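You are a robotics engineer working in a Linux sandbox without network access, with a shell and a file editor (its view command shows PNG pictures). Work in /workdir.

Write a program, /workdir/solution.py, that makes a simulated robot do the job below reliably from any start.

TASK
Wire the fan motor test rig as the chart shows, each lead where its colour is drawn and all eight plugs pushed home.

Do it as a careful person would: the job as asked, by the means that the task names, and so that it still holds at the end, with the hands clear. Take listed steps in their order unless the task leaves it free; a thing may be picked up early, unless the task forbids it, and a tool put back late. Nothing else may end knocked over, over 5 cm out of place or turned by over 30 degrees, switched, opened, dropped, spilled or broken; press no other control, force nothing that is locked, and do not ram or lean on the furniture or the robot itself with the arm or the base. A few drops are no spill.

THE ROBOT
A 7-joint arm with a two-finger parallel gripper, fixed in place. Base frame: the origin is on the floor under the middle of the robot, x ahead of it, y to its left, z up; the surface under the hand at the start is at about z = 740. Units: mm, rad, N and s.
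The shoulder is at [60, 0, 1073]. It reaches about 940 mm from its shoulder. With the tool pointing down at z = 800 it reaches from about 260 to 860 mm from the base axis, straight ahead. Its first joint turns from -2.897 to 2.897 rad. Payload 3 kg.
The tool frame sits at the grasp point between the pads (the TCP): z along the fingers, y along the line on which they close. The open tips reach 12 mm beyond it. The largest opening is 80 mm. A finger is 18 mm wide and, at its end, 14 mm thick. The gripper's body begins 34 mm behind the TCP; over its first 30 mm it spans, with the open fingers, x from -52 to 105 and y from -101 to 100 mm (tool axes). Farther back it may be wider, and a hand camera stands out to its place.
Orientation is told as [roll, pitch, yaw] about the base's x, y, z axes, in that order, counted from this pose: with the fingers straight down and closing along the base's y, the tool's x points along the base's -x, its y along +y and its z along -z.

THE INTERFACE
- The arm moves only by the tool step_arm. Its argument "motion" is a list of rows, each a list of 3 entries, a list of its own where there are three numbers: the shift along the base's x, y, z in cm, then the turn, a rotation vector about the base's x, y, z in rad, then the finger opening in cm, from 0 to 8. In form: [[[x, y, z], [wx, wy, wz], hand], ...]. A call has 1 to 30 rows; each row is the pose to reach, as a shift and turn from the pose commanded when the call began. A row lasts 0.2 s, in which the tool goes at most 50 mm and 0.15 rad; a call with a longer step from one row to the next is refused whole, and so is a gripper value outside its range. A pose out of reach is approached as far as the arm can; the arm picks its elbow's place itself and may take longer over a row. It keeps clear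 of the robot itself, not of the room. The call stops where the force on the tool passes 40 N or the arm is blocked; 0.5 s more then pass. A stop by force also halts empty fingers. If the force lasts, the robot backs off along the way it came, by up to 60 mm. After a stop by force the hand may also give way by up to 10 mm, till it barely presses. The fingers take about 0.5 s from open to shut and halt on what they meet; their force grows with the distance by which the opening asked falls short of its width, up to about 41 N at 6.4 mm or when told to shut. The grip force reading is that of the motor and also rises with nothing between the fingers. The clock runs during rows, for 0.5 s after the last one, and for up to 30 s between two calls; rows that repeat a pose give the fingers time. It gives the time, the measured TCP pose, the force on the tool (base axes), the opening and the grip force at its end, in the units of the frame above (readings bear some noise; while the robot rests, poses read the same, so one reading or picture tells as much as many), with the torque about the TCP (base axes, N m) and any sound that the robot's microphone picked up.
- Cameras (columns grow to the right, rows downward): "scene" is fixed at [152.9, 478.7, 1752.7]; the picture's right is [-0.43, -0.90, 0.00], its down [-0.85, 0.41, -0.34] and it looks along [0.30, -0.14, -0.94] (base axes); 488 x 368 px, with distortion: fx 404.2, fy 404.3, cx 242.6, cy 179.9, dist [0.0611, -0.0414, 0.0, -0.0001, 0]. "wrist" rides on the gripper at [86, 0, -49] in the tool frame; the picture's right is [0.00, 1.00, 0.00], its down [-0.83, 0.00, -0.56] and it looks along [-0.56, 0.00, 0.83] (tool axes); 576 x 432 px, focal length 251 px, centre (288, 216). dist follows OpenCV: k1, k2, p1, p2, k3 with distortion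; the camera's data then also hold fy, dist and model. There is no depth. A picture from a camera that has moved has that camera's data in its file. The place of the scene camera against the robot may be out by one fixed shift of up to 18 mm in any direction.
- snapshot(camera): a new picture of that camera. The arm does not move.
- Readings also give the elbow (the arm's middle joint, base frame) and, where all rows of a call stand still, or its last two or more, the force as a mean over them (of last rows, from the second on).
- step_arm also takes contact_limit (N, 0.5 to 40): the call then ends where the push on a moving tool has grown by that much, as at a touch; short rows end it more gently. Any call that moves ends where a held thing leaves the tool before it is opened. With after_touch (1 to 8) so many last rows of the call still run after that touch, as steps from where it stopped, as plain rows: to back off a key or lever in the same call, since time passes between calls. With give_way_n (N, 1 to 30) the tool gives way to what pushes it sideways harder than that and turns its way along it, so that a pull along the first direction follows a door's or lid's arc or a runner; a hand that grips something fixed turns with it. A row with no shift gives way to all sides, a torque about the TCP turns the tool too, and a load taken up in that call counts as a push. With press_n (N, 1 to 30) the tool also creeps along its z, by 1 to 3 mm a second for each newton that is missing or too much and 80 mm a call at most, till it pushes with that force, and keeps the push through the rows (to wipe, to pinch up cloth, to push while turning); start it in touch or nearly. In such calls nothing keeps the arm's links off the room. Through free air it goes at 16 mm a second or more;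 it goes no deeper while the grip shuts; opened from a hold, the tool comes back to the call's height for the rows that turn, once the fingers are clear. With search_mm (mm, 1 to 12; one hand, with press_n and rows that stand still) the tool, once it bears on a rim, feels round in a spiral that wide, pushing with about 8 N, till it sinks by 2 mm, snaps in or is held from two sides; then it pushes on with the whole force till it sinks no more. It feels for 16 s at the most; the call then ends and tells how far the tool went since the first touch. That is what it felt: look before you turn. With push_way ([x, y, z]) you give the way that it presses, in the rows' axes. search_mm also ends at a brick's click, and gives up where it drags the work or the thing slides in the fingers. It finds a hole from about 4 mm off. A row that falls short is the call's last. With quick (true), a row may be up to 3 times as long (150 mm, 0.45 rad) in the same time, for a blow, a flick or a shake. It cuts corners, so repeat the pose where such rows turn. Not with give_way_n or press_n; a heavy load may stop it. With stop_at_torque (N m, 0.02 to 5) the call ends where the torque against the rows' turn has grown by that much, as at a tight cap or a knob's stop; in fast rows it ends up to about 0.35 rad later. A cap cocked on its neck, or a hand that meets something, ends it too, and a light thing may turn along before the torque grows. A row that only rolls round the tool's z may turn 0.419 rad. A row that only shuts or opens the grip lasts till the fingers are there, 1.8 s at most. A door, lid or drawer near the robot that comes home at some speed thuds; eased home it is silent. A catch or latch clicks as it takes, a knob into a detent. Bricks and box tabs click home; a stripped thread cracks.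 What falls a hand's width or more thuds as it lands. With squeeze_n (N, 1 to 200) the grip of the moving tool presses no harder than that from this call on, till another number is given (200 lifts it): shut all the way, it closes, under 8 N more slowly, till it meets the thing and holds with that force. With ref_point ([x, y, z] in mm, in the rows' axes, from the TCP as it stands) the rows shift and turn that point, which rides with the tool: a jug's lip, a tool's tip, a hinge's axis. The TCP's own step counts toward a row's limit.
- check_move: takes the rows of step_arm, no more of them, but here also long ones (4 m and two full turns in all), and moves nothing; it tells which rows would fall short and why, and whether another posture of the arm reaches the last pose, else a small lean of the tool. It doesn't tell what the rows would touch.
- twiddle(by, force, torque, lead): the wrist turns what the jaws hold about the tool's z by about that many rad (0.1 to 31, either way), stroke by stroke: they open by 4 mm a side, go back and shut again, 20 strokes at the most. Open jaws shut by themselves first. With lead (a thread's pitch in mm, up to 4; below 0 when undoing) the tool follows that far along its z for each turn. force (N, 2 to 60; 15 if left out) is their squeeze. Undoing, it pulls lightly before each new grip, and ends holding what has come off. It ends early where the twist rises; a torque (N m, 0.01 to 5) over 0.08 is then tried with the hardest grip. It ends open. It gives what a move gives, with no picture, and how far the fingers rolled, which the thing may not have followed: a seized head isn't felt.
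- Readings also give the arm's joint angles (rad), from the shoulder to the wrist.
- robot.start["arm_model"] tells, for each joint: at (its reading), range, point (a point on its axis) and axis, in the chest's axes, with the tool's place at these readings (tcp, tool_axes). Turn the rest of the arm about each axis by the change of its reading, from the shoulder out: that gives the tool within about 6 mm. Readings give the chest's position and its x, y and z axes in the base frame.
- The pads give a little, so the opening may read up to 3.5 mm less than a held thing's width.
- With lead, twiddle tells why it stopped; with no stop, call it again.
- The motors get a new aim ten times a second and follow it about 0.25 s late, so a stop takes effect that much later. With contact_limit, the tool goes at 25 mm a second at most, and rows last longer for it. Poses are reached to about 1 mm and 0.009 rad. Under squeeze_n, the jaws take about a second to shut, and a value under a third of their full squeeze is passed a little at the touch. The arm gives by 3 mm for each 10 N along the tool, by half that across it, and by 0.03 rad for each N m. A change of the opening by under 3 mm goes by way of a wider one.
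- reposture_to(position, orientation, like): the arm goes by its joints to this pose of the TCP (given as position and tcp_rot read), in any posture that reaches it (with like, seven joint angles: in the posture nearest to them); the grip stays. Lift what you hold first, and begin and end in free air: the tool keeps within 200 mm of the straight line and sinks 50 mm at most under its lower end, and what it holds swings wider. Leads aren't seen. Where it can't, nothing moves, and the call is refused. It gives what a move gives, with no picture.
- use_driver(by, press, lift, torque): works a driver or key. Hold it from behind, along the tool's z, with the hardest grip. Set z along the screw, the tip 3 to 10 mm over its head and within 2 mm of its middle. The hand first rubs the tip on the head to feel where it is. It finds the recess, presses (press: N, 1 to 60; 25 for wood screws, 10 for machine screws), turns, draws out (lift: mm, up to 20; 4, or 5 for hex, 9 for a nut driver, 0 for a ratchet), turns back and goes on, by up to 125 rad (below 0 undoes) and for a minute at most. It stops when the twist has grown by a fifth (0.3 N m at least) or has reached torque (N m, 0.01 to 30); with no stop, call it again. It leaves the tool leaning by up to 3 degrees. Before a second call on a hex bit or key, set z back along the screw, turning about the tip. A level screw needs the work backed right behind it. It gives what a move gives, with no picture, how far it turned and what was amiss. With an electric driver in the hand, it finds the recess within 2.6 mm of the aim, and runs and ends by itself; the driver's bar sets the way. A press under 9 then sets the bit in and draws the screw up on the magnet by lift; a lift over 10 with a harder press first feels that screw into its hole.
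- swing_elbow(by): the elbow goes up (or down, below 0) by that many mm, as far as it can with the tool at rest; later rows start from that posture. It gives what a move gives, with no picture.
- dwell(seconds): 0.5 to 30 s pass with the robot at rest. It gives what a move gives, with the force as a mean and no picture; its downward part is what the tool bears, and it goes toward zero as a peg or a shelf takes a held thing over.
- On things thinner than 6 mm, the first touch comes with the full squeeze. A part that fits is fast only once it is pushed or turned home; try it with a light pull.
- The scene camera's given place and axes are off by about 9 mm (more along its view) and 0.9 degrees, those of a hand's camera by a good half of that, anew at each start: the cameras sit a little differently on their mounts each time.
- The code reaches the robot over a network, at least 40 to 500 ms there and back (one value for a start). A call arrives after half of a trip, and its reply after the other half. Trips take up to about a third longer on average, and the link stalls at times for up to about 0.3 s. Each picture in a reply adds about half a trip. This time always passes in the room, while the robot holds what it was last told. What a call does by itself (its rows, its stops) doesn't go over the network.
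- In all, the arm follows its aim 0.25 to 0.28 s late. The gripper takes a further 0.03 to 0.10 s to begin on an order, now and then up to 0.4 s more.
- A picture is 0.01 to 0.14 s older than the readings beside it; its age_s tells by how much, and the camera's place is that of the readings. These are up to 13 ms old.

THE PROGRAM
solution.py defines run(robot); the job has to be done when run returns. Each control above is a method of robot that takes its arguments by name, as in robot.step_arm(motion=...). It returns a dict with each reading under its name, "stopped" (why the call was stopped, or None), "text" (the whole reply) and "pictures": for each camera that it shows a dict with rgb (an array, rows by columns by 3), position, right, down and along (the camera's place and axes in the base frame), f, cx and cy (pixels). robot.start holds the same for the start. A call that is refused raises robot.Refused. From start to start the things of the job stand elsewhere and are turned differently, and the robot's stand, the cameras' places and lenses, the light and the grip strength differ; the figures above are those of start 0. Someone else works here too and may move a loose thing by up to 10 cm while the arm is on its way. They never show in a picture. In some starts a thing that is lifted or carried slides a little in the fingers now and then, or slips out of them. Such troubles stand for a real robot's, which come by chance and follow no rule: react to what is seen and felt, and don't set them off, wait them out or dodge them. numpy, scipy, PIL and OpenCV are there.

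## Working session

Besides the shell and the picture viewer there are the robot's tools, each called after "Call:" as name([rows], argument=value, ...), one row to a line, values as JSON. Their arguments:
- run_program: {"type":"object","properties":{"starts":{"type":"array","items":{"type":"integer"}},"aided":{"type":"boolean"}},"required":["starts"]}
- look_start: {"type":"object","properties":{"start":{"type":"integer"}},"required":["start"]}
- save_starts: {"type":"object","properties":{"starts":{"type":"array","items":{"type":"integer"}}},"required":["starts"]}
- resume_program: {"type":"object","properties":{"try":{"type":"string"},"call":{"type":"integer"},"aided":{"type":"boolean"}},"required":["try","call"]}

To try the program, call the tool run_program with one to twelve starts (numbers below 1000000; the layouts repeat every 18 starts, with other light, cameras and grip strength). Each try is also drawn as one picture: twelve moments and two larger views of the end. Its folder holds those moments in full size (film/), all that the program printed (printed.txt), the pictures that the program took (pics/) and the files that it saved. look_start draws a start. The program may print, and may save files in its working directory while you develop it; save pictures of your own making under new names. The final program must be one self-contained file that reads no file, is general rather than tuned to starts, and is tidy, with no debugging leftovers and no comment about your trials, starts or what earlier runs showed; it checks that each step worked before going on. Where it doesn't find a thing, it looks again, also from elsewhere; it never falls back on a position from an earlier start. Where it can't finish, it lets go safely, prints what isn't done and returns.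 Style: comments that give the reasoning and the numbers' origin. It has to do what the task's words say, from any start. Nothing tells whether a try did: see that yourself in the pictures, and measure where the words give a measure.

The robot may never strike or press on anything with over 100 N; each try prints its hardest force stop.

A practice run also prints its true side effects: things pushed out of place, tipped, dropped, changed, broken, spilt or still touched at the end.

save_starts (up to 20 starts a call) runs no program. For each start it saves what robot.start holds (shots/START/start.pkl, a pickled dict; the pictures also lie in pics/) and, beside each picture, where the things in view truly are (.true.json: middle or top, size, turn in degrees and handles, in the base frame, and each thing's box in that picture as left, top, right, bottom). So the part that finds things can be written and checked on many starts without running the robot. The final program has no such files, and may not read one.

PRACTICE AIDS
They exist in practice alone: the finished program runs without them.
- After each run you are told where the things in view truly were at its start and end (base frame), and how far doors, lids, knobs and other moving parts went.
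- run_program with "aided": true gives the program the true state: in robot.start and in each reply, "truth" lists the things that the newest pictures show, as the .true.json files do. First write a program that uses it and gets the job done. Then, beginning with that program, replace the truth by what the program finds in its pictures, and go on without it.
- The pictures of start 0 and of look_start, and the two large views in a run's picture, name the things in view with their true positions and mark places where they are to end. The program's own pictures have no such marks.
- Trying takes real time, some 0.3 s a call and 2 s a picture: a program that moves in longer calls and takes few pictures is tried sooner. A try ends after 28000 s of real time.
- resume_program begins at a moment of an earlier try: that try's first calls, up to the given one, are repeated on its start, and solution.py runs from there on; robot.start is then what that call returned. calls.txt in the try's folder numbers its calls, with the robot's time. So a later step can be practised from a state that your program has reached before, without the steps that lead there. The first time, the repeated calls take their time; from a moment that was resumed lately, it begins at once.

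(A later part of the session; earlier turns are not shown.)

```bash
cd /workdir && cat src/i_job.py
```

```text
CRUISE = 150.0                             # the TCP's height for crossing plugs, switch and motor
PARK = np.array([-230.0, 60.0, 280.0])     # high over the middle of the open table
# Where the camera stands for a survey: place, heading and pitch in degrees. One row looks at the
# boxes' tops, one from the front, and one from behind, down into the gap between rail and boxes.
TOP_ROW = [((-190, y, 290), 0, -12) for y in (240, 80, -80, -230)]
FRONT_ROW = [((-250, -300, 250), -15, 10)] + [((-240, y, 250), 0, 10) for y in (-150, 0, 150, 300)] + [((-190, 380, 250), 0, 0)]
BACK_ROW = [((-45, y, 240), 165 + y / 12, 22) for y in (360, 210, 70, -70, -200, -320)]
# The pads give, so a plug reads 13 mm by its sides and up to 19 by its edges, a cable about 2.
PLUG_WIDTHS, CABLE_WIDTHS = (11.5, 20.0), (0.7, 6.0)
FINGERTIP = 12.3                           # beyond the TCP, measured by touching the table
TABLE_LOW, TABLE_HIGH = np.array([-300.0, -470.0, 2.0]), np.array([150.0, 470.0, 124.0])


class Stuck(Exception):
    """The job can't be carried on."""


def raised(p, height):
    return np.array([p[0], p[1], max(p[2], height)])


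def camera_pose(place, heading, pitch):
    R = tool_axes(np.radians(heading), np.radians(pitch))
    return place - R @ CAMERA_AT, R


class Job:
    def __init__(self, robot):
        self.robot, self.arm, self.scene = robot, Arm(robot), Scene()
        self.wiring, self.views, self.heights, self.plain = {}, {}, {}, False
        self.failures, self.detours = [], Counter()

    def planner(self):
        return Planner(self.arm, self.scene, self.wiring, self.failures, self.detours)

    # ----- getting about

    def unrolling(self, p, R):
        """From a pose with the forearm turned over, the way to an upright hand over the open table."""
        arm = self.arm
        if abs(arm.forearm_roll(p, R)) < 1.6:
            return []
        at, half = np.array([-120, np.clip(p[1], -170, 330), CRUISE + 25]), arm.half_rolled(p, R)
        return [(at, half), (at, arm.upright(at, half, at))]

    def route(self, p, R):
        """The shortest of a few ways to a pose that keeps clear of the wall, the chart and the rig."""
        arm = self.arm

        def room(poses):
            points, axes = (np.array(column) for column in zip(*poses))
            return np.minimum(*FIXED.clearance(points, axes, arm.opening)).min()

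        def inward(q):
            return np.array([min(q[0], -150), np.clip(q[1], -260, 330), max(q[2], CRUISE + 30)])

        leaving, arriving = self.unrolling(arm.p, arm.R), [(p, R)] + self.unrolling(p, R)
        first, last = ([(arm.p, arm.R)] + leaving)[-1], arriving[-1]
        a, b = inward(first[0]), inward(last[0])
        ways = ([], [(a, first[1])], [(b, last[1])], [(a, first[1]), (b, last[1])],
                [(a, arm.upright(*first, a)), (b, arm.upright(*last, b))])
        need = min(20, room([first, last]) - 1)
        way = next((way for way in ways if room(arm.steps(way + [last], 15, 0.1, first)) > need), ways[-1])
        return leaving + way + arriving[::-1]

    def travel(self, p, R, **options):
        """Bring the empty hand to a pose, by way of the cruising height."""
        arm = self.arm
        for _ in range(2):
            self.rise()
            if arm.go(*self.route(raised(p, CRUISE), R), (p, R), **options):
                return True
            self.unwind()
        return False

    def rise(self):
        arm = self.arm
        if arm.p[2] < CRUISE - 25:
            arm.go((raised(arm.p, CRUISE - 15), arm.R))

    def clear_away(self):
        """Lift the empty hand off the rig, and undo what the last step did to the arm's posture."""
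        self.rise()
        self.arm.go(*self.unrolling(self.arm.p, self.arm.R))
        if self.arm.wound:
            self.unwind()

    def unwind(self):
        """Give the arm a fresh posture, away from the rig."""
        arm = self.arm
        self.rise()
        arm.go(*self.route(PARK, arm.upright(arm.p, arm.R, PARK)))
        arm.unwind(PARK)

    # ----- looking

    def pictures(self, poses):
        """Pictures from these poses of the wide open hand, which is freed of any lead that they show on it."""
        self.arm.opening, views = 80.0, []
        for p, R in poses:
            if self.travel(p, R, rest=2):
                view = self.arm.picture()
                if caught_side(view, self.plain):
                    self.shed(caught_side(view, self.plain))
                else:
                    views.append(view)
        return views

    def spot(self):
        """Spot the rig in the first pictures, or else in new ones with the hand lifted and turned."""
        arm, pictures = self.arm, self.robot.start["pictures"]
        for heading in (0.8, -0.8, 1.6, None):
            score, rig = max((spot_rig(View(picture)) for picture in pictures.values()), key=lambda found: found[0])
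            if score > 0.25:
                return rig
            if heading is None:
                raise Stuck("the rig was not found")
            arm.go((raised(arm.p, TABLE_Z + 400), tool_axes(heading)), rest=2)
            pictures = {name: self.robot.snapshot(camera=name)["pictures"][name] for name in ("scene", "wrist")}

    def locate(self):
        """Find the rig, then calibrate the hand's camera on it during a first survey."""
        arm = self.arm
        arm.use(self.spot())
        for y in (0, 80, -80):
            above = self.pictures([camera_pose((-250, y, 380), 0, 10)])
            for view in above:
                headings = arm.rig.pose[3] + np.radians(np.arange(-6, 6.1, 0.5))
                arm.use(match_rig(view.place(arm.mount, Rig(0, 0, 0, 0)), arm.rig.t, 60, headings, 2.0)[1])
            self.visit(TOP_ROW + FRONT_ROW)
            aside = self.pictures([camera_pose((-110, 150, 240), 90, 10)])
            self.visit(BACK_ROW)
            rig, mount, agree = calibrate([*above, *aside, *self.views.values()], arm.rig, arm.mount)
            # These views show some 100 marks; a fit to the wrong place agrees with a handful.
            if agree > 50:
                arm.mount, self.plain = mount, plain_faces(list(self.views.values()))
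                arm.use(rig)
                return self.scene.update([read_colours(view, 80.0) for view in self.views.values()], TABLE_LOW, TABLE_HIGH)
        raise Stuck("the rig's sockets were not made out")

    def read_wiring(self):
        """Read the chart from high enough for the fingers to be out of the way."""
        for (x, z, pitch), y in product([(-200, 430, -20), (-150, 390, -28)], (40, 140, -60)):
            for view in self.pictures([camera_pose((x, y, z), 0, pitch)]):
                self.wiring = read_chart(view) or {}
                if self.wiring:
                    return
        raise Stuck("the chart could not be read")

    def visit(self, stations):
        for station in stations:
            self.views.pop(station, None)
            for view in self.pictures([camera_pose(*station)]):
                self.views[station] = view

    def survey(self, y_low=-470, y_high=470):
        """Look over the table again between these limits."""
        stations = [s for s in TOP_ROW + FRONT_ROW + BACK_ROW if y_low - 130 < s[0][1] < y_high + 130]
        if self.arm.angles(self.arm.p, self.arm.R)[0] > np.pi / 2:
            stations.reverse()
        self.visit(stations)
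        views = [read_colours(self.views[station], 80.0) for station in stations if station in self.views]
        low, high = TABLE_LOW.copy(), TABLE_HIGH.copy()
        low[1], high[1] = max(y_low, low[1]), min(y_high, high[1])
        # Black on black is hard to see, so a finger decides whether a plug has come out.
        if not all([self.press_home(socket) for socket in self.scene.unseen(views, low[1], high[1])]):
            return self.survey()
        self.scene.update(views, low, high)

    def look_closely(self, point):
        """Look at one place from three more sides, the hand standing as near above it as there is room."""
        arm, poses = self.arm, []
        shifts = lattice(np.arange(-120, 1, 15), np.arange(-60, 121, 15), [0])
        for heading in (-60, 15, 95):
            R = np.repeat([tool_axes(np.radians(heading), np.radians(8))], len(shifts), 0)
            p = raised(point + 90 * UP, CRUISE - 10) + shifts + 15 * R[0, :, 0] * [-1, -1, 0]
            cost = (np.linalg.norm(shifts, axis=1) + 1000 * (np.minimum(*FIXED.clearance(p, R, 80.0)) < 15)
                    + 1000 * (arm.strain(p, R) > 0.7))
            if cost.min() < 1000:
                poses.append((p[np.argmin(cost)], R[0]))
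        if arm.angles(arm.p, arm.R)[0] > 1.0:
            poses.reverse()
        views = [read_colours(view, 80.0) for view in self.pictures(poses)]
        views += [view for view in self.views.values() if abs(view.t[1] - point[1]) < 170]
        centre = np.round(point / CELL) * CELL
        self.scene.update(views, np.maximum(centre - [70, 70, 1000], TABLE_LOW),
                          np.minimum(centre + [70, 70, 1000], TABLE_HIGH))

    def sees(self, colour, points):
        """Whether a new picture shows this colour at these points."""
        view = read_colours(self.arm.picture(), self.arm.width)
        # Gloss and shadow hide much of a black lead, so some of the points have to do.
        votes = sample(cv2.dilate(view.votes, np.ones((9, 9), "u1")), view.project(points[None]))[0]
        seen = in_sight(view, points)
        return (votes[seen, COLOURS.index(colour)] > -0.2).sum() >= 0.25 * seen.sum()

    def check_hold(self, step):
        """Whether the plug still shows between the fingers. If it has slid across the camera's
        line of sight, which is all that one picture can tell, the hold is set right."""
        arm = self.arm
        arm.go(rest=2)
        if not PLUG_WIDTHS[0] < arm.width < PLUG_WIDTHS[1]:
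            return False
        view = read_colours(arm.picture(), arm.width)
        view.hand[:], view.floor[:] = False, 0
        R = arm.R @ step.hold[1].T
        centre = arm.p - R @ step.hold[0]
        across = unit(np.cross(arm.R[:, 1], centre - view.t))
        belief = np.diag([10.0] * 3 + [100.0] * 3)
        belief[:3, :3] -= 9.94 * np.outer(across, across)
        # Gloss can fake an edge, so a pose farther off has to fit clearly better.
        plug = max((fit_plug(Plug(step.colour, centre + slid * across, R), [view], belief) for slid in (0, -6, 6)),
                   key=lambda fit: fit.quality - 0.025 * np.linalg.norm(fit.centre - centre))
        if plug.quality > 0.5 and np.linalg.norm(plug.centre - centre) > 2.5:
            centre = plug.centre
            step.hold = ((arm.p - centre) @ R, step.hold[1])
        body = centre + lattice(np.linspace(-12, 10, 5), [-4.5, 4.5], [-4.5, 4.5]) @ R.T
        return COLOURS[np.argmax(sample(view.tint, view.project(body)).mean(0))] == step.colour

    # ----- taking hold and letting go

    def take(self, step, opening, marks):
        """Come down on a grasp, if the marks still show the lead there, and shut the fingers."""
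        arm = self.arm
        arm.opening = opening
        if not self.travel(raised(step.p + 45 * UP, CRUISE), step.R):
            return False
        if not arm.can([(step.p, step.R)]):
            self.unwind()
            if not (self.travel(raised(step.p + 45 * UP, CRUISE), step.R) and arm.can([(step.p, step.R)])):
                return False
        if not (arm.go((step.p + 45 * UP, step.R), step=20, rest=2) and self.sees(step.colour, marks)):
            return False
        if arm.go((step.p + 6 * UP, step.R), contact_limit=6):
            arm.go((step.p, step.R), step=1.5, rest=1, contact_limit=4)
        # A cable under a fingertip stops it 4 mm early, which may still do.
        if np.linalg.norm(arm.p - step.p) > 5:
            self.release(opening)
            return False
        arm.grip(0.0)
        return True

    def carry(self, *poses, limit=8):
        """Move with a lead in the hand. A snag ends the move, and the hand goes back till the pull is gone."""
        arm = self.arm
        way = [(arm.p, arm.R)] + arm.steps(poses, 10, 0.1)
        if arm.go(*poses, step=20, contact_limit=limit):
            return True
        passed = np.argmin([np.linalg.norm(p - arm.p) + 50 * np.linalg.norm(R - arm.R) for p, R in way])
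        arm.go(way[max(passed - 2, 0)], step=10)
        return False

    def carry_to(self, places, way_to):
        """Carry the held plug to the first of these places that the arm can get to."""
        arm = self.arm
        if not self.carry((raised(arm.p, CRUISE - 25), arm.R)):
            return None
        for place in places[:12]:
            way, last = way_to(place)
            if arm.can(way + last):
                return place if self.carry(*way) else None
        return None

    def way_out(self):
        """Poses that take the hand up from a grasp. One that leans far draws back first,
        or a finger would lift the cable that lies across it."""
        arm = self.arm
        back = arm.p - 70 * ramp(-arm.R[2, 2], 0.7, 0.55) * arm.R[:, 2]
        if min(self.scene.firm().clearance(back, arm.R, arm.opening)) < 0:
            back = arm.p
        return arm.steps([(back, arm.R), (raised(back + 30 * UP, CRUISE - 15), arm.R)], 12, 1)

    def step_aside(self, side):
        """Move the finger on this side out from under the cable that hangs on it."""
        arm, firm = self.arm, self.scene.firm()
        line = arm.p + np.outer(np.linspace(0, 35, 4), side * arm.R[:, 1])
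        line[:, 2] += max(3 - min(min(firm.clearance(p, arm.R, arm.opening)) for p in line), 0)
        if line[0, 2] < 2 * CRUISE:
            arm.go((line[0], arm.R), (line[-1], arm.R), contact_limit=5)

    def release(self, opening):
        """Let go and leave. A cable that springs up between the fingers would hang on a pad's
        upper edge, so they open wide as soon as there is room, and a picture checks that they are free."""
        arm, firm = self.arm, self.scene.firm()
        arm.grip(opening)
        for p, R in [(arm.p, arm.R), *self.way_out()]:
            if min(min(firm.clearance(p, R, wide)) for wide in (50, 80)) > 8:
                break
        if np.linalg.norm(p - arm.p) > 1:
            self.carry((p, R), limit=3) or arm.go((p, R), contact_limit=8)
        arm.grip(80.0)
        for _ in range(3):
            low = arm.p
            free = arm.go(*self.way_out(), rest=1, contact_limit=3)
            pull = np.sign(arm.force @ arm.R[:, 1])
            side = caught_side(arm.picture(), self.plain)
            if free and not side:
                return
            arm.go((low, arm.R), contact_limit=5)
            self.step_aside(side or pull)

    def shed(self, side):
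        """Lay a lead that hangs on a finger on the open table, and get out from under it."""
        arm = self.arm
        over = np.array([BERTH_X - 20, np.clip(arm.p[1], -300, 300), CRUISE])
        R = arm.upright(arm.p, arm.R, over)
        self.carry(*self.route(over, R), limit=4)
        self.lower()
        self.step_aside(side)
        self.release(80.0)

    def lower(self):
        """Bring the hand straight down, till what it carries has room to lie or touches something."""
        arm, firm = self.arm, self.scene.firm()
        drop = min(min(firm.clearance(arm.p, arm.R, max(arm.opening, PLUG_OPENING))) - 6, firm.above(arm.p, wide=True) - 25)
        low = arm.p - max(drop, 0) * UP
        # A cable that goes slack ends the move like a touch does, but doesn't push upwards.
        for _ in range(3):
            if arm.go((low, arm.R), contact_limit=4) or arm.force[2] > 1.5:
                break

    def set_down(self):
        self.lower()
        self.release(PLUG_OPENING)

    def pick_plug(self, step):
        arm = self.arm
        step.plug.proud = False
        if not self.take(step, PLUG_OPENING, step.plug.at(np.linspace(-10, 14, 7), 0, 0)):
            return False
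        # Where the fingers stopped early, they hold the plug higher up.
        short = (arm.p - step.p)[2] * step.R[2] * [1, 0, 1]
        step.hold = (step.hold[0] + step.hold[1] @ short, step.hold[1])
        # A socket lets go at about 8 N.
        limit = 20 if step.plug.in_hole() else 8
        if not (PLUG_WIDTHS[0] < arm.width < PLUG_WIDTHS[1] and self.carry((arm.p + 25 * UP, arm.R), limit=limit)
                and self.check_hold(step)):
            arm.go((step.p + 2 * UP, step.R), contact_limit=4)
            self.release(PLUG_OPENING)
            return False
        self.scene.forget(step.plug)
        return True

    def lay_plug(self, step):
        """Lay the held plug on the open table and let go of it."""
        arm = self.arm
        berth = arm.width > PLUG_WIDTHS[0] and self.carry_to(self.planner().berths(step), lambda berth: (
            self.route(raised(berth.p, CRUISE - 30), berth.R) + [(berth.p + 25 * UP, berth.R)], [(berth.p, berth.R)]))
        if not berth:
            self.set_down()
            return False
        if berth.taut:
            self.draw_taut(step.end.other)
        arm.go((berth.p, berth.R), step=3, contact_limit=3)
        self.release(PLUG_OPENING)
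        return True

    def draw_taut(self, anchor):
        """Pull the held plug away from its lead's socket, sideways and too lightly to loosen that, and come back."""
        arm, firm = self.arm, self.scene.firm()
        start, away = (arm.p, arm.R), (arm.p - anchor) * [1, 1, 0]
        way = arm.steps([(anchor * [1, 1, 0] + (LEAD_LENGTH + 30) * unit(away) + arm.p[2] * UP, arm.R)], 10, 1)
        way = list(takewhile(lambda pose: min(firm.clearance(*pose, arm.width)) > 4 and arm.strain(*pose) < 1, way))
        if way:
            arm.go(way[-1], step=2, contact_limit=2.5)
            arm.go(start, step=10)

    def straighten(self, step):
        """A cable that has set in a hook gets under its own plug. Pulled with the sleeve in line, it loses the hook."""
        anchor = step.end.other
        away = unit([-0.6, -np.sign(anchor[1]), 0])
        frame = np.column_stack([-UP, -away, np.cross(UP, away)])
        p, R = carried(anchor * [1, 1, 0] + 250 * away + 100 * UP, frame, step.hold)
        if self.carry_to([p], lambda _: (self.route(p, R), [])) is not None:
            self.draw_taut(anchor)

    # ----- the kinds of step

    def lay_out(self, step):
        return self.pick_plug(step) and self.lay_plug(step)

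    def connect(self, step):
        if not self.pick_plug(step):
            return False
        if step.socket in self.scene.pinched and self.planner().anchored(step.end):
            self.straighten(step)
        connected = self.insert(step)
        if not self.arm.opening:
            self.lay_plug(step)
        return connected

    def insert(self, step):
        """Carry the held plug to its socket, feel the pin in and push it home."""
        arm, hover = self.arm, (PIN_LENGTH + 28) * UP
        seats = self.planner().seats(step.hold, step.socket, self.scene.firm(), arm.angles(arm.p, arm.R)[0])
        # Coming from the front keeps the cable from winding round plugs that are in.
        seat = self.carry_to(seats, lambda seat: (
            self.route(seat.p + hover + [-90, 0, 5], seat.R) + [(seat.p + hover, seat.R)], [(seat.p, seat.R)]))
        if seat and (step.socket in self.scene.pinched or self.scene.covered(step.socket, but=step.colour)):
            self.sweep(seat.p + PIN_LENGTH * UP, seat.R)
        if not (seat and self.check_hold(step)):
            return False
        # The pads fix the pin across them, so it can only be off along them: turned about
        # the grip, or shifted. The search finds a hole from 4 mm off, so tries are 7 mm apart.
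        across = seat.R[:, 1]
        for side in (0, 1, -1):
            frame = turn(side * np.radians(3) * across) @ seat.frame
            tip = SOCKETS[step.socket] + 7 * side * np.cross(across, -UP)
            p, R = carried(tip - (HALF[0] + PIN_LENGTH) * frame[:, 0], frame, step.hold)
            if not (min(FIXED.clearance(p - PIN_LENGTH * UP, R, arm.width)) > 0 and arm.width > PLUG_WIDTHS[0]
                    and self.carry((p + 12 * UP, R))):
                return False
            arm.shift(-20 * UP, step=1.5, contact_limit=2)
            # The socket's spring takes up to 25 N, too much for a pin that is still on the rim.
            snapped = arm.press(15, search=5) or (arm.p[2] < p[2] - 5 and arm.press(28))
            arm.press(1)
            # With no snap, a pin that resists a light pull is in all the same.
            if snapped or not arm.go((raised(arm.p, p[2] + 12), arm.R), step=3, contact_limit=5):
                plug = self.scene.seated[step.socket] = Plug(step.colour, SOCKETS[step.socket] + HALF[0] * UP, seat.frame)
                self.release(arm.width + 10)
                self.clear_away()
                self.turn_to_front(plug) and self.turn_to_front(plug)
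                return self.press_home(step.socket)
        return False

    def turn_to_front(self, plug):
        """Turn a plug in its socket by one stroke, so that its cable keeps off the other sockets."""
        arm, stroke = self.arm, self.planner().twist(plug)
        if not (stroke and self.take(stroke, PLUG_OPENING, plug.at(np.linspace(-15, 0, 6), 0, 0))):
            return False
        held = PLUG_WIDTHS[0] < arm.width < PLUG_WIDTHS[1]
        if held:
            arm.go((arm.p, stroke.turned), rest=1, stop_at_torque=0.3)
            plug.R = arm.R @ stroke.R.T @ plug.R
        self.release(PLUG_OPENING)
        return held

    def sweep(self, p, R):
        """Brush cables off a socket with the held plug's pin, which is at the socket's mouth in this pose."""
        arm, firm = self.arm, self.scene.firm()
        for stroke in np.array([[0, 20, 0], [0, -20, 0], [20, 0, 0], [-40, 0, 0]]):
            start = p - 7 * unit(stroke)
            if min(min(firm.clearance(q, R, arm.width)) for q in (start, p + stroke / 2, p + stroke)) > 2:
                arm.go((raised(arm.p, p[2] + 22), R), (start + 22 * UP, R), (start + 8 * UP, R), step=10)
                arm.shift(-12 * UP, step=1, contact_limit=2)
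                arm.shift(1.5 * UP)
                arm.shift(p - start + stroke, step=2, contact_limit=3)
        arm.go((raised(arm.p, p[2] + 28), R), (p + 28 * UP, R), step=10)

    def press_home(self, socket):
        """Push on a plug's tail with the shut fingers. The height tells whether it is home;
        if not, the plug counts as loose again."""
        arm, R = self.arm, tool_axes(0)
        home = SOCKETS[socket] + (2 * HALF[0] + FINGERTIP) * UP
        arm.opening = 0.0
        if self.travel(home + (PIN_LENGTH + 8) * UP, R):
            arm.picture()
            # The arm gives by 3 mm for each 10 N, so 9 mm too deep make about 25 N.
            arm.go((home + 3 * UP, R), step=3, contact_limit=25)
            arm.go((home - 9 * UP, R), step=1, rest=2, contact_limit=25)
            arm.press(4)
            arm.picture()
        height = arm.p[2] - home[2]
        self.rise()
        arm.opening = PLUG_OPENING
        # A cable under the plug's body keeps it 1 to 4 mm up, even if the socket has snapped.
        # The rig's height is only known to about 1 mm, so the plugs are also compared with each other.
        self.heights[socket] = height
        if -4 < height < 1.8 and height < np.median([h for h in self.heights.values() if abs(h) < 4]) + 0.7:
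            return True
        plug = self.scene.seated.pop(socket)
        if 0 < height < PIN_LENGTH:
            plug.centre, plug.proud, plug.sure = plug.centre + height * UP, True, 1.0
            self.scene.loose.append(plug)
            self.scene.pinched.add(socket)
        return False

    def arc_over(self, point):
        """A way up that gets no farther from a point, as far as there is room. A plug that jams
        when it is pulled along the table still comes out upwards."""
        arm, firm = self.arm, self.scene.firm()
        apart = arm.p - point
        angles = np.linspace(np.arcsin(unit(apart)[2]), np.pi / 2, 9)[1:]
        arc = [(point + (np.linalg.norm(apart) - 3) * (np.cos(a) * unit(apart * [1, 1, 0]) + np.sin(a) * UP), arm.R) for a in angles]
        arc = [(arm.p, arm.R), *takewhile(lambda pose: min(firm.clearance(*pose, 12.0)) > 4, arc)]
        return arc + [(raised(arc[-1][0], CRUISE - 40), arm.R)]

    def fetch(self, step):
        arm, beads = self.arm, step.end.cable.beads
        if not self.take(step, CABLE_OPENING, beads[np.linalg.norm(beads - step.at, axis=1) < 15]):
            return False
        if not CABLE_WIDTHS[0] < arm.width < CABLE_WIDTHS[1]:
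            self.release(CABLE_OPENING + 5)
            return False
        laid = self.haul(step, 30)
        self.set_down()
        return laid

    def pull_out(self, step):
        if not self.pick_plug(step):
            return False
        laid = self.haul(step, 80)
        step.end = SimpleNamespace(**{**vars(step.end), "plug": step.plug, "at": step.rest, "other": step.spot,
                                      "along": step.end.along + np.inf})
        return self.lay_plug(step) and laid

    def haul(self, step, last_height):
        """Lift an end out by what the hand holds of its lead, and lower it on to the open table."""
        arm, end = self.arm, step.end

        def within_tether(point):
            """The point, lowered as far as the lead's other end demands, but not among the plugs."""
            spare = max(step.tether ** 2 - ((point - end.other)[:2] ** 2).sum(), 0)
            return np.array([*point[:2], min(point[2], max(end.other[2] + np.sqrt(spare), CRUISE - 30))])

        # The plug comes out best straight upwards, and then hangs clear of the boxes.
        height = step.hang + 2 * HALF[0] + BOX_TOP
        top = np.array([min(end.at[0], max(arm.p[0], 0)), max(end.at[1], min(arm.p[1], -340)), height])
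        top = end.other + (top - end.other) * min(1, step.tether / np.linalg.norm(top - end.other))
        top = raised(top, CRUISE - 30)
        if min(FIXED.clearance(top, arm.R, 0.0)) < 15:
            top[:2] = arm.p[:2]
        # A seated plug comes out at 6 to 8 N; the pull only gets harder than that if nothing else helps.
        limit = np.clip(2 * self.detours[step.colour] - 1, 5, 15)
        laid = self.carry((raised(arm.p + 12 * UP, 90), arm.R), (raised(top, arm.p[2] + 20), arm.R), limit=limit)
        if not laid and arm.p[2] < CRUISE - 40 and arm.width > CABLE_WIDTHS[0]:
            self.carry(*self.arc_over(end.at), (top, arm.R), limit=limit)
        # If the lead goes taut on the way up, it may still slide out towards the front.
        if arm.p[2] > CRUISE - 40 and arm.width > CABLE_WIDTHS[0]:
            R, over = arm.upright(arm.p, arm.R, step.spot), within_tether(step.spot + min(height, arm.p[2]) * UP)
            laid = self.carry(*self.route(over, R), (np.minimum(over, step.spot + (step.hang + 20) * UP), R),
                              (step.rest + last_height * UP, R), limit=limit)
        return laid

    # ----- the job

    def survey_lead(self, colour, *more):
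        """Survey the stretch of the table where a lead was last seen, and these y as well."""
        ys = np.r_[self.scene.clouds[colour][:, 1], more]
        self.survey(CELL * (ys.min() // CELL) - 100, CELL * (ys.max() // CELL) + 100)

    def next_step(self):
        """Choose a step, and look closely at its place. None if the closer look didn't bear it out."""
        rough = self.planner().choose()
        if rough is None:
            self.failures.clear()
            self.survey()
            return None
        if rough.kind == "pull_out":
            return rough
        self.look_closely(rough.at)
        if not (np.linalg.norm(self.scene.clouds[rough.colour] - rough.at, axis=1) < 10).any():
            self.survey_lead(rough.colour, rough.at[1])
        else:
            step = self.planner().choose(rough)
            if step and np.linalg.norm(step.at - rough.at) < 55:
                return step
        self.failures.append((rough.p, rough.R))
        return None

    def all_home(self):
        """Once all plugs are in, press each again: later work may have tugged at it."""
        if len(self.scene.seated) == len(SOCKETS) and not all([self.press_home(k) for k in range(len(SOCKETS))]):
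            self.survey()
        return len(self.scene.seated) == len(SOCKETS)

    def work(self):
        self.locate()
        self.read_wiring()
        for _ in range(100):
            if self.all_home():
                return
            step = self.next_step()
            if step is None:
                continue
            done = getattr(self, step.kind)(step)
            if not done or step.kind != "connect":
                self.failures.append((step.p, step.R))
            self.detours[step.colour] = 0 if done and step.kind == "connect" else self.detours[step.colour] + 1
            if not self.arm.opening:
                self.release(PLUG_OPENING)
            y = self.arm.p[1]
            self.clear_away()
            self.survey_lead(step.colour, y)
        raise Stuck("the attempts are used up")

    def finish(self):
        """Let go of whatever is held, and take the hand away from the rig."""
        if not self.arm.opening and self.arm.width > CABLE_WIDTHS[0]:
            self.set_down()
        if self.views:
            self.arm.opening = PLUG_OPENING
            self.travel(PARK, tool_axes(0))


def run(robot):
    job = Job(robot)
    try:
        job.work()
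        print("All eight plugs are home:", {colour: [SOCKET_NAMES[k] for k in pair] for colour, pair in job.wiring.items()})
    except (Stuck, robot.Refused) as reason:
        print(f"Not done, because {reason}. No plug is home in:",
              ", ".join(name for k, name in enumerate(SOCKET_NAMES) if k not in job.scene.seated))
    finally:
        job.finish()
```

```bash
cd /workdir && cat src/h_plan.py
```

```text
PLUG_OPENING, CABLE_OPENING = 28.0, 16.0   # some 6 mm of play on either side
SOCKETS = MARKS[:len(SOCKET_Y)]
BERTH_X = -170.0                           # a finger's span from the rail, and well short of the table's edge
BERTHS = lattice([BERTH_X, BERTH_X - 22], np.arange(-340, 341, 20), [HALF[2]])
HEADINGS = np.radians(np.arange(0, 360, 15))
PIN = np.array([1.0, 0.0, 0.0])
PIN_DOWN = np.array([[0.0, 1.0, 0.0], [0.0, 0.0, -1.0], [-1.0, 0.0, 0.0]])


def make_hold(down, slant, place, lift):
    """The tool's pose in the frame of a plug that it holds by two sides.

    The fingers point to the face "down", at the angle "slant" to the pin (above 0 with the
    camera on the pin's side). The TCP is "place" along the plug and "lift" off its axis."""
    x, z = np.sin(slant) * PIN - np.cos(slant) * down, np.cos(slant) * PIN + np.sin(slant) * down
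    return place * PIN - lift * down * np.copysign(1, slant), np.column_stack([x, np.cross(z, x), z])


def slant_of(hold):
    return np.arctan2(hold[1][0, 0], hold[1][0, 2])


def make_holds():
    """All holds worth trying, as arrays of place, axes, cost and kind (face and slant)."""
    pad, holds = lattice(np.arange(-8.5, 9), [0], np.arange(-8.5, 12)), []
    kinds = product(range(4), np.radians([0, 15, 30, 45, 55, 90, 135, 160, -15, -30, -45, -60, -68, -76, -100, -145, -160]))
    for (kind, (face, slant)), place, lift in product(enumerate(kinds), (-14, -12, -10, -8.5, -5, -2, 2, 6),
                                                      (0, 3, 5, 6.2, 7.5, 8.8, 10.2)):
        p, R = make_hold(turn(face * np.pi / 2 * PIN)[:, 2], slant, place, lift)
        covered = posed(pad, p, R)
        area = (np.abs(covered) < HALF).all(1).sum()
        to_sleeve = np.hypot(covered[:, 0] - SLEEVE_X, covered[:, 2]).min() if face % 2 == 0 else np.inf
        # The gripper's body begins 34 mm behind the TCP; the pin has to stay clear of it.
        behind = (p - (HALF[0] + PIN_LENGTH) * PIN) @ R[:, 2]
        if area >= 90 and to_sleeve > 5.5 and behind < 31 and (place < 0 or abs(slant) > 2):
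            holds.append((p, R, ramp(area, 220, 60) + 0.2 * ramp(to_sleeve, 8, 5), kind))
    return [np.array(column) for column in zip(*holds)]


HOLD_P, HOLD_R, HOLD_COST, HOLD_KIND = make_holds()
# Beyond these slants, the hand's body or its camera meets the rig before the plug is home.
SLANTS_TO_INSERT = np.radians([-77, 56])


def carried(centres, frames, hold):
    """The tool's poses that put a plug, held thus, at these poses."""
    return centres + (frames @ hold[0][..., None])[..., 0], frames @ hold[1]


def cheapest(steps):
    return min((step for step in steps if step and step.cost < np.inf), key=lambda step: step.cost, default=None)


def charged(step, charge, **more):
    return step and SimpleNamespace(**{**vars(step), "cost": step.cost + charge, **more})


def shuts_in(step, end):
    """Whether a step would lay its lead over the end of another that is still behind the rail."""
    if step.kind != "connect" or step.plug.stands or step.colour == end.colour or end.at[0] < RAIL_X[0]:
        return False
    span = sorted([SOCKET_Y[step.socket], step.end.other[1]])
    return span[0] - 50 < end.at[1] < span[1] + 50


class Planner:
    """Rates grasps and places in the scene as last seen. A cost of 1 is a fair risk."""

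    def __init__(self, arm, scene, wiring, failures, detours):
        self.arm, self.scene, self.wiring, self.failures, self.detours = arm, scene, wiring, failures, detours
        self.firm, self.soft = scene.firm(), scene.soft()
        self.prospects = cache(self.prospects)

    def free_sockets(self, colour):
        return [socket for socket in self.wiring[colour] if socket not in self.scene.seated]

    def anchored(self, end):
        """Whether the lead's other plug is in its socket."""
        return len(self.free_sockets(end.colour)) == 1

    def heading(self, p, R):
        return self.arm.angles(p, R)[0]

    def pose_cost(self, p, R, opening, firm):
        """Infinite where the hand would hit something or can't reach."""
        fingers, body = firm.clearance(p, R, opening)
        strain = np.maximum(self.arm.strain(p, R), self.arm.strain(p + 60 * UP, R))
        pressed = -self.soft.above(posed(BODY, p, R)).min(-1)
        tight = firm.above(posed(finger_points(opening), p, R), wide=True).min(-1) < -2
        cost = strain + 0.5 * ramp(body, 15, 4) + 0.5 * ramp(pressed, 0, 30) + 0.6 * tight
        return np.where((fingers > 0.8) & (body > 4) & (strain < 1), cost, np.inf)

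    def failed_here(self, p, R):
        """A charge for each earlier failure with much the same pose."""
        return sum(ramp(np.linalg.norm(p - q, axis=-1), 40, 10) * (0.3 + ramp((R * S).sum((-1, -2)), 2.6, 2.95))
                   for q, S in self.failures)

    # ----- steps that take hold of a plug

    def grasp_cost(self, p, R, firm):
        """For poses that take a plug or let it go. A forearm that is turned over makes for long ways."""
        return (self.pose_cost(p, R, PLUG_OPENING, firm) + self.failed_here(p, R)
                + 1.5 * ramp(np.abs(self.arm.forearm_roll(p, R)), 0.8, 1.8))

    def grasps(self, plug, firm):
        """The best grasp of each kind. A plug that is rolled may end up held by two edges."""
        level = (np.arctan2(plug.R[2, 2], plug.R[2, 1]) + np.pi / 4) % (np.pi / 2) - np.pi / 4
        rolls = [-0.42, -0.21, 0, 0.21, 0.42] if abs(plug.axis[2]) > 0.7 else np.unique([0, level / 2, level])
        hold, roll = lattice(np.arange(len(HOLD_P)), rolls).T
        hold = hold.astype(int)
        p, R = carried(plug.centre, plug.R @ turn(np.outer(roll, PIN)), (HOLD_P[hold], HOLD_R[hold]))
        fit = (R[:, 2, 2] < -0.6) & (np.abs(R[:, 2, 1]) < 0.35)
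        fit[fit] = firm.above(posed(finger_points(PLUG_OPENING)[::4], p[fit], R[fit])).min(-1) > 0
        if not fit.any():
            return []
        p, R, hold, roll = p[fit], R[fit], hold[fit], roll[fit]
        cables = sum(self.soft.brushed(posed(finger_points(opening), p, R)) for opening in (0, PLUG_OPENING))
        cost = (HOLD_COST[hold] + 0.7 * ramp(np.abs(roll), 0, 0.5) + 4 * cables + self.grasp_cost(p, R, firm)
                + 0.5 * ramp(plug.quality, 0.55, 0.45))
        order = np.argsort(cost)
        return [SimpleNamespace(cost=cost[k], colour=plug.colour, plug=plug, at=plug.centre,
                                p=p[k], R=R[k], hold=(HOLD_P[hold[k]], HOLD_R[hold[k]]))
                for k in order[np.unique(HOLD_KIND[hold[order]], return_index=True)[1]] if cost[k] < np.inf]

    def seats(self, hold, socket, firm, heading):
        """Poses of the tool with the plug home in this socket, the best first."""
        frames = yawed(np.radians(np.arange(0, 360, 6))) @ PIN_DOWN
        p, R = carried(SOCKETS[socket] + HALF[0] * UP, frames, hold)
        # The cable should leave towards the front, not across a socket that is still free, and
        # be twisted little. A leaning hand has most room if it comes straight from the front.
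        ways = frames[:, :, 1]
        cost = (self.pose_cost(p, R, PLUG_OPENING, firm) + (3 if socket in self.scene.pinched else 0.6) * (1 + ways[:, 0])
                + 0.3 * np.abs(self.heading(p, R) - heading) + np.hypot(R[:, 0, 2], R[:, 1, 2]) - R[:, 0, 2])
        for other in set(range(len(SOCKETS))) - {socket, *self.scene.seated}:
            apart = SOCKETS[other] - SOCKETS[socket]
            cost += (np.linalg.norm(apart) < 60) * ramp(ways @ unit(apart) + 0.5 * ways[:, 0], 0.3, 1.0)
        return [SimpleNamespace(cost=cost[k], p=p[k], R=R[k], frame=frames[k])
                for k in np.argsort(cost) if cost[k] < np.inf]

    def twist(self, plug):
        """A grasp from above of a plug that is in, and the hand's axes once it has turned the plug's
        cable towards the front. None if it points there, or if no free socket is near enough to be covered."""
        needed = np.arctan2(plug.R[1, 1], -plug.R[0, 1])
        if abs(needed) < 0.6 or all(abs(y - plug.centre[1]) > 170 or k in self.scene.seated for k, y in enumerate(SOCKET_Y)):
            return None
        p, firm, strokes = plug.centre + 14 * UP, self.scene.firm(but=plug), []
        for quarter in range(4):
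            R = tool_axes(quarter * np.pi / 2 - needed * np.linspace(1, 0, 10))
            cost = self.pose_cost(np.tile(p, (len(R), 1)), R, PLUG_OPENING, firm)
            # The motor's shaft may cut a stroke short. The fingers are best clear of the sleeve.
            last = len(list(takewhile(np.isfinite, cost))) - 1
            if last > 1:
                strokes.append(SimpleNamespace(cost=cost[:last + 1].max() - 0.4 * last + 0.3 * (quarter % 2),
                                               colour=plug.colour, p=p, R=R[0], turned=R[last]))
        return cheapest(strokes)

    def socket_for(self, end):
        """The socket for a loose end: of two, the one on its side, or the one that isn't covered."""
        def cost(socket):
            # A taut lead would drag its other plug over the rail.
            return (2 * ramp(np.linalg.norm(end.other - SOCKETS[socket]), 0.75 * LEAD_LENGTH, LEAD_LENGTH)
                    + 0.5 * ((end.at[1] > end.other[1]) != (socket == min(self.wiring[end.colour])))
                    + self.scene.covered(socket, but=end.colour) + 5 * self.scene.taken(socket, but=end.plug))
        return min(self.free_sockets(end.colour), key=cost)

    def plug_steps(self, end):
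        """What can be done by each grasp of an end's plug."""
        plug, socket, steps = end.plug, self.socket_for(end), []
        firm = self.scene.firm(but=plug)
        charge = ramp(plug.sure, 0.7, 0.2) + self.scene.covered(socket, but=plug.colour)
        free = not self.scene.taken(socket, but=plug)
        for grasp in self.grasps(plug, firm):
            slant = slant_of(grasp.hold)
            # A plug that stands pin up is best laid down once its lead can be drawn taut.
            upturned = ramp(abs(slant), 1.8, 2.8) * (0.4 if self.anchored(end) else 2)
            steps.append(charged(grasp, self.detour(end) - 0.7 + upturned, kind="lay_out", end=end))
            if free and SLANTS_TO_INSERT[0] < slant < SLANTS_TO_INSERT[1]:
                steps += [charged(grasp, charge + 0.4 * seat.cost + 0.25 * abs(slant), kind="connect", end=end, socket=socket)
                          for seat in self.seats(grasp.hold, socket, firm, self.heading(grasp.p, grasp.R))[:1]]
        return steps

    def detour(self, end):
        """The charge for a step that only brings a plug into the open; it grows while that doesn't help."""
        return 3.2 + 0.5 * self.detours[end.colour]

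    def spot_cost(self, spots, end):
        """How fit places on the open table are for the plug at this end."""
        cost = np.abs(spots[:, 1] - 0.7 * SOCKET_Y[self.socket_for(end)] - 0.3 * end.at[1]) / 250
        for plug in self.scene.loose:
            if plug is not end.plug:
                cost += 2 * ramp(np.linalg.norm(spots - plug.centre, axis=1), 110, 45)
        for name, points in self.scene.clouds.items():
            if name != end.colour and len(points):
                cost += 1.3 * ramp(cKDTree(points[:, :2]).query(spots[:, :2])[0], 45, 12)
        # A slack lead coils up over its plug; a taut one drags its other end, or pulls at a socket.
        stretch = np.linalg.norm(spots - end.other, axis=1) / LEAD_LENGTH
        return cost + ramp(stretch, 0.6, 0.25) + ramp(stretch, 0.7, 0.9) * (10 if self.anchored(end) else 1)

    def prospects(self, socket, quarter):
        """The likely cost of connecting a plug that lies on one of its four sides, by berth and heading."""
        centres = np.repeat(BERTHS, len(HEADINGS), 0)
        frames = np.tile(yawed(HEADINGS) @ turn(quarter * np.pi / 2 * PIN), (len(BERTHS), 1, 1))
        cost = np.full(len(centres), 5.0)
        for slant in np.radians([-76, -68, 45, 55]):
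            hold = make_hold(-np.sign(slant) * frames[0, 2], slant, -12, 8.8)
            p, R = carried(centres, frames, hold)
            for seat in self.seats(hold, socket, self.firm, np.pi * (slant < 0))[:1]:
                cost = np.minimum(cost, self.grasp_cost(p + UP, R, self.firm) + 0.4 * seat.cost + 0.25 * abs(slant))
        # Once the plug is let go, its cable turns it by up to some 30 degrees.
        return ndimage.uniform_filter1d(cost.reshape(len(BERTHS), -1), 5, mode="wrap")

    def berths(self, step):
        """Poses of the tool that lay the held plug on the open table, where it is easy to take."""
        end, pitches = step.end, np.radians([-30, -15, 0, 25, 45, 65])
        # A plug that is let go with its pin up may stay standing on its tail.
        rises = -np.cos(slant_of(step.hold) + pitches)
        pitches = pitches[np.argsort(np.abs(rises + 0.15))[:3]]
        berth, heading, pitch = lattice(np.arange(len(BERTHS)), HEADINGS, pitches).T
        berth, R = berth.astype(int), tool_axes(heading, pitch)
        frames, spots = R @ step.hold[1].T, BERTHS[berth]
        p = carried(spots * [1, 1, 0] - np.outer((frames[:, 2] @ PLUG_POINTS.T).min(1), UP), frames, step.hold)[0]
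        fingers, body = FIXED.clearance(p, R, PLUG_OPENING)
        drop = np.maximum(np.maximum(3 - fingers, 8 - body), 0)
        p, pins = p + np.outer(drop, UP), frames[:, :, 0]
        quarter = np.round(np.arctan2(frames[:, 2, 1], frames[:, 2, 2]) / (np.pi / 2)).astype(int) % 4
        way = np.round(np.arctan2(pins[:, 1], pins[:, 0]) / HEADINGS[1]).astype(int) % len(HEADINGS)
        socket = self.socket_for(end)
        cost = np.select([quarter == k for k in np.unique(quarter)], [self.prospects(socket, k)[berth, way] for k in np.unique(quarter)])
        # The cable turns the plug least if it leaves towards its other end, and isn't under it.
        near = end.cable.beads[(end.along > 35) & (end.along < 90)]
        stem = unit((near.mean(0) - end.plug.centre) @ end.plug.R) if len(near) else np.array([0, 1, 0])
        # A lead keeps its bends, and they bring the plug back to the same attitude. Drawn taut, it loses them.
        taut = self.anchored(end) and (end.plug.axis[2] > 0.5 or self.detours[end.colour] > 3)
        if taut:
            stem, far = 2 * unit([1, 0.5, 0]), end.other + LEAD_LENGTH * unit(spots - end.other)
            cost += 3 * ramp(np.abs(far[:, 1]), 330, 400) + 3 * ramp(far[:, 0], -320, -400)
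        cost += 0.5 * (1 - (frames @ stem * unit(end.other - spots)).sum(1)) + 2 * ramp(frames[:, 2, 1], -0.3, -0.8)
        cost += (self.spot_cost(BERTHS, end)[berth] + 1.5 * np.abs(pins[:, 2] + 0.15) + 3 * ramp(pins[:, 2], 0.2, 0.7)
                 + 0.25 * np.abs(self.heading(p, R) - self.heading(step.p, step.R)) + 0.4 * np.abs(pitch)
                 + np.where(drop < 32, drop / 25, np.inf) + self.grasp_cost(p + 2 * UP, R, self.firm))
        return [SimpleNamespace(cost=cost[k], p=p[k], R=R[k], taut=taut) for k in np.argsort(cost)[:12] if cost[k] < np.inf]

    # ----- steps that take hold of a cable

    def loose_ends(self, colour):
        """Each loose end of a lead: where it is last seen, how much cable may be hidden
        beyond that, where the other end is, and its plug if that has been made out."""
        plugs = [plug for plug in self.scene.all_plugs() if plug.colour == colour and plug.known]
        cable = Cable(self.scene.clouds[colour], plugs)
        if not plugs and not len(cable.beads):
            return []
        outlets = [plug.outlet for plug in plugs] or [cable.one_end()]
        along, (point, way), length = cable.trace(*outlets)
        if len(plugs) == 2:
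            length += np.linalg.norm(point - outlets[1][0])
            hidden = 0
        else:
            outlets.append((point, -way))
            hidden = np.clip((LEAD_LENGTH - length) * (1 if plugs else 0.6), 15, 170)
        ends = []
        for k, plug in enumerate((plugs + [None, None])[:2]):
            if plug not in self.scene.seated.values() and (plug or length or len(self.free_sockets(colour)) == 1):
                ends.append(SimpleNamespace(colour=colour, cable=cable, plug=plug, at=outlets[k][0],
                                            other=outlets[1 - k][0], hidden=0 if plug else hidden, length=length,
                                            along=np.abs(along - k * length)))
        return ends

    def fetch(self, end, near=None):
        """The best way to lift an end out by its cable and lay it on the open table."""
        cable, hang = end.cable, end.along + end.hidden
        # If the other plug is in, only a grip in this half of the lead can lift the end clear.
        usable = (hang > 22) & (hang < (0.47 if self.anchored(end) else 0.8) * LEAD_LENGTH) & (cable.girth < 6)
        # A cable that is carved thick isn't placed well enough, but a closer look may change that.
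        if near is not None:
            usable &= (np.linalg.norm(cable.beads - near, axis=1) < 45) & (cable.girth < 3.2)
        if not usable.any():
            return None
        bead, turned, pitch = lattice(np.flatnonzero(usable), np.radians([-25, 0, 25, 155, 180, 205]),
                                      np.radians([0, 25])).T
        bead = bead.astype(int)
        at, way, hang = cable.beads[bead], cable.ways[bead], hang[bead]
        at[:, 2] = np.maximum(at[:, 2], ground(at) + 2)
        R = tool_axes(np.arctan2(way[:, 1], way[:, 0]) + turned, pitch)
        # The cable should lie 10 mm above the fingertips, as far as what is under them allows.
        p = at - 2 * R[:, :, 2]
        fingers, body = self.firm.clearance(p, R, CABLE_OPENING)
        rise = np.maximum(np.maximum(0.9 - fingers, 4.1 - body), 0)
        p = p + rise[:, None] * UP
        strangers = self.scene.soft([colour for colour in COLOURS if colour != end.colour])
        cost = (0.8 * ramp(rise, 5, 9) + np.where(rise > 10.5, np.inf, 0) + np.abs(hang - 60) / 120
                + np.abs(np.sin(turned)) + 0.7 * pitch + ramp(cable.girth[bead], 2.2, 3.2) + way[:, 2] ** 2
                + 2 * cable.crowded(end.along)[bead] + 8 * strangers.brushed(posed(finger_points(0), p, R))
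                + 3 * self.soft.brushed(posed(finger_points(CABLE_OPENING + 2), p, R))
                + self.pose_cost(p, R, CABLE_OPENING, self.firm) + self.failed_here(p, R))
        k = np.argmin(cost)
        step = SimpleNamespace(cost=cost[k], kind="fetch", colour=end.colour, end=end, at=at[k], p=p[k], R=R[k],
                               hang=hang[k], tether=LEAD_LENGTH + 100)
        if self.anchored(end):
            # The rest of the lead keeps the hand near its socket; bends use up some of it.
            step.tether = max(0.85 * (end.length - end.along[bead[k]]), np.linalg.norm(step.at - end.other), 110)
        return self.with_landing(step)

    def pull_out(self, end):
        """The last resort for an end that is out of reach: unplug the lead, and lift all of it by that plug."""
        socket, plug = next(item for item in self.scene.seated.items() if item[1].colour == end.colour)
        grasp = cheapest(g for g in self.grasps(plug, self.scene.firm(but=plug)) if abs(slant_of(g.hold)) < 0.3)
        return grasp and self.with_landing(charged(grasp, self.detour(end) + 3, kind="pull_out", end=end, socket=socket,
                                                   hang=LEAD_LENGTH, tether=2 * LEAD_LENGTH))

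    def with_landing(self, step):
        """Add the spot where the hanging plug is to touch the table, and where the hand then comes to rest."""
        end = step.end
        # The first 70 mm of cable are stiff enough to keep the plug off to one side. What is
        # longer dangles, so the hand then comes down on a slant, towards the other end.
        aside = ((end.plug.centre if end.plug else end.at) - step.at) * [1, 1, 0] * ramp(step.hang, 170, 70)
        aside *= min(1, 55 / (np.linalg.norm(aside) + 1))
        x, y, side = lattice([BERTH_X], np.arange(-340, 341, 20), [-1, 1]).T
        spots = np.column_stack([x, y, np.zeros(len(x))])
        rests = spots - aside + np.outer(side, [0, max(step.hang - 70, 0), 0])
        cost = self.spot_cost(spots, end) + 0.6 * (side * (end.other[1] - y) < 0) + 5 * ramp(np.abs(rests[:, 1]), 330, 370)
        step.spot, step.rest = spots[np.argmin(cost)] - aside, rests[np.argmin(cost)]
        return step

    # ----- choosing

    def step_for(self, end, near=None):
        """The best step for one loose end."""
        steps = sorted(self.plug_steps(end) if end.plug else [], key=lambda step: step.cost)
        step = cheapest(steps)
        if not step or step.cost > self.detour(end):
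            # Fetching doesn't turn a plug, so it is of little use to one that is in the open already.
            in_the_open = ramp(end.plug.centre[0], -120, -140) * ramp(end.plug.centre[0], -240, -220) if step else 0
            step = cheapest([step, charged(self.fetch(end, near), self.detour(end) + 1.2 * in_the_open)])
        if self.anchored(end) and near is None and (not step or step.cost > self.detour(end) + 3):
            step = cheapest([step, self.pull_out(end)])
        if step and step.kind == "lay_out" and near is not None:
            # The grasp decides how the plug can be laid down.
            step = cheapest(charged(grasp, 0.7 * berth.cost) for grasp in [s for s in steps if s.kind == "lay_out"][:6]
                            for berth in self.berths(grasp)[:1])
        # The lead on top goes first, or it would be dragged along. A plug that stands on its pin
        # falls as soon as a lead near it is moved, and one at the table's edge may go over.
        standing = step and step.kind == "connect" and end.plug.stands
        return charged(step, 1.0 * self.scene.buried(end.colour, end.cable.beads[end.along < 280])
                       - 1.0 * bool(standing) - 1.0 * ramp(end.at[0], -225, -265))

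    def choose(self, like=None):
        """The next step; or, after a closer look, the best one for the same end."""
        if like:
            ends = sorted(self.loose_ends(like.colour), key=lambda end: np.linalg.norm(end.at - like.end.at))
            return self.step_for(ends[0], like.at) if ends else None
        ends = [end for colour in COLOURS if self.free_sockets(colour) for end in self.loose_ends(colour)]
        steps = [step for step in map(self.step_for, ends) if step]
        return cheapest(charged(step, 4 * any(shuts_in(step, end) for end in ends)) for step in steps)
```

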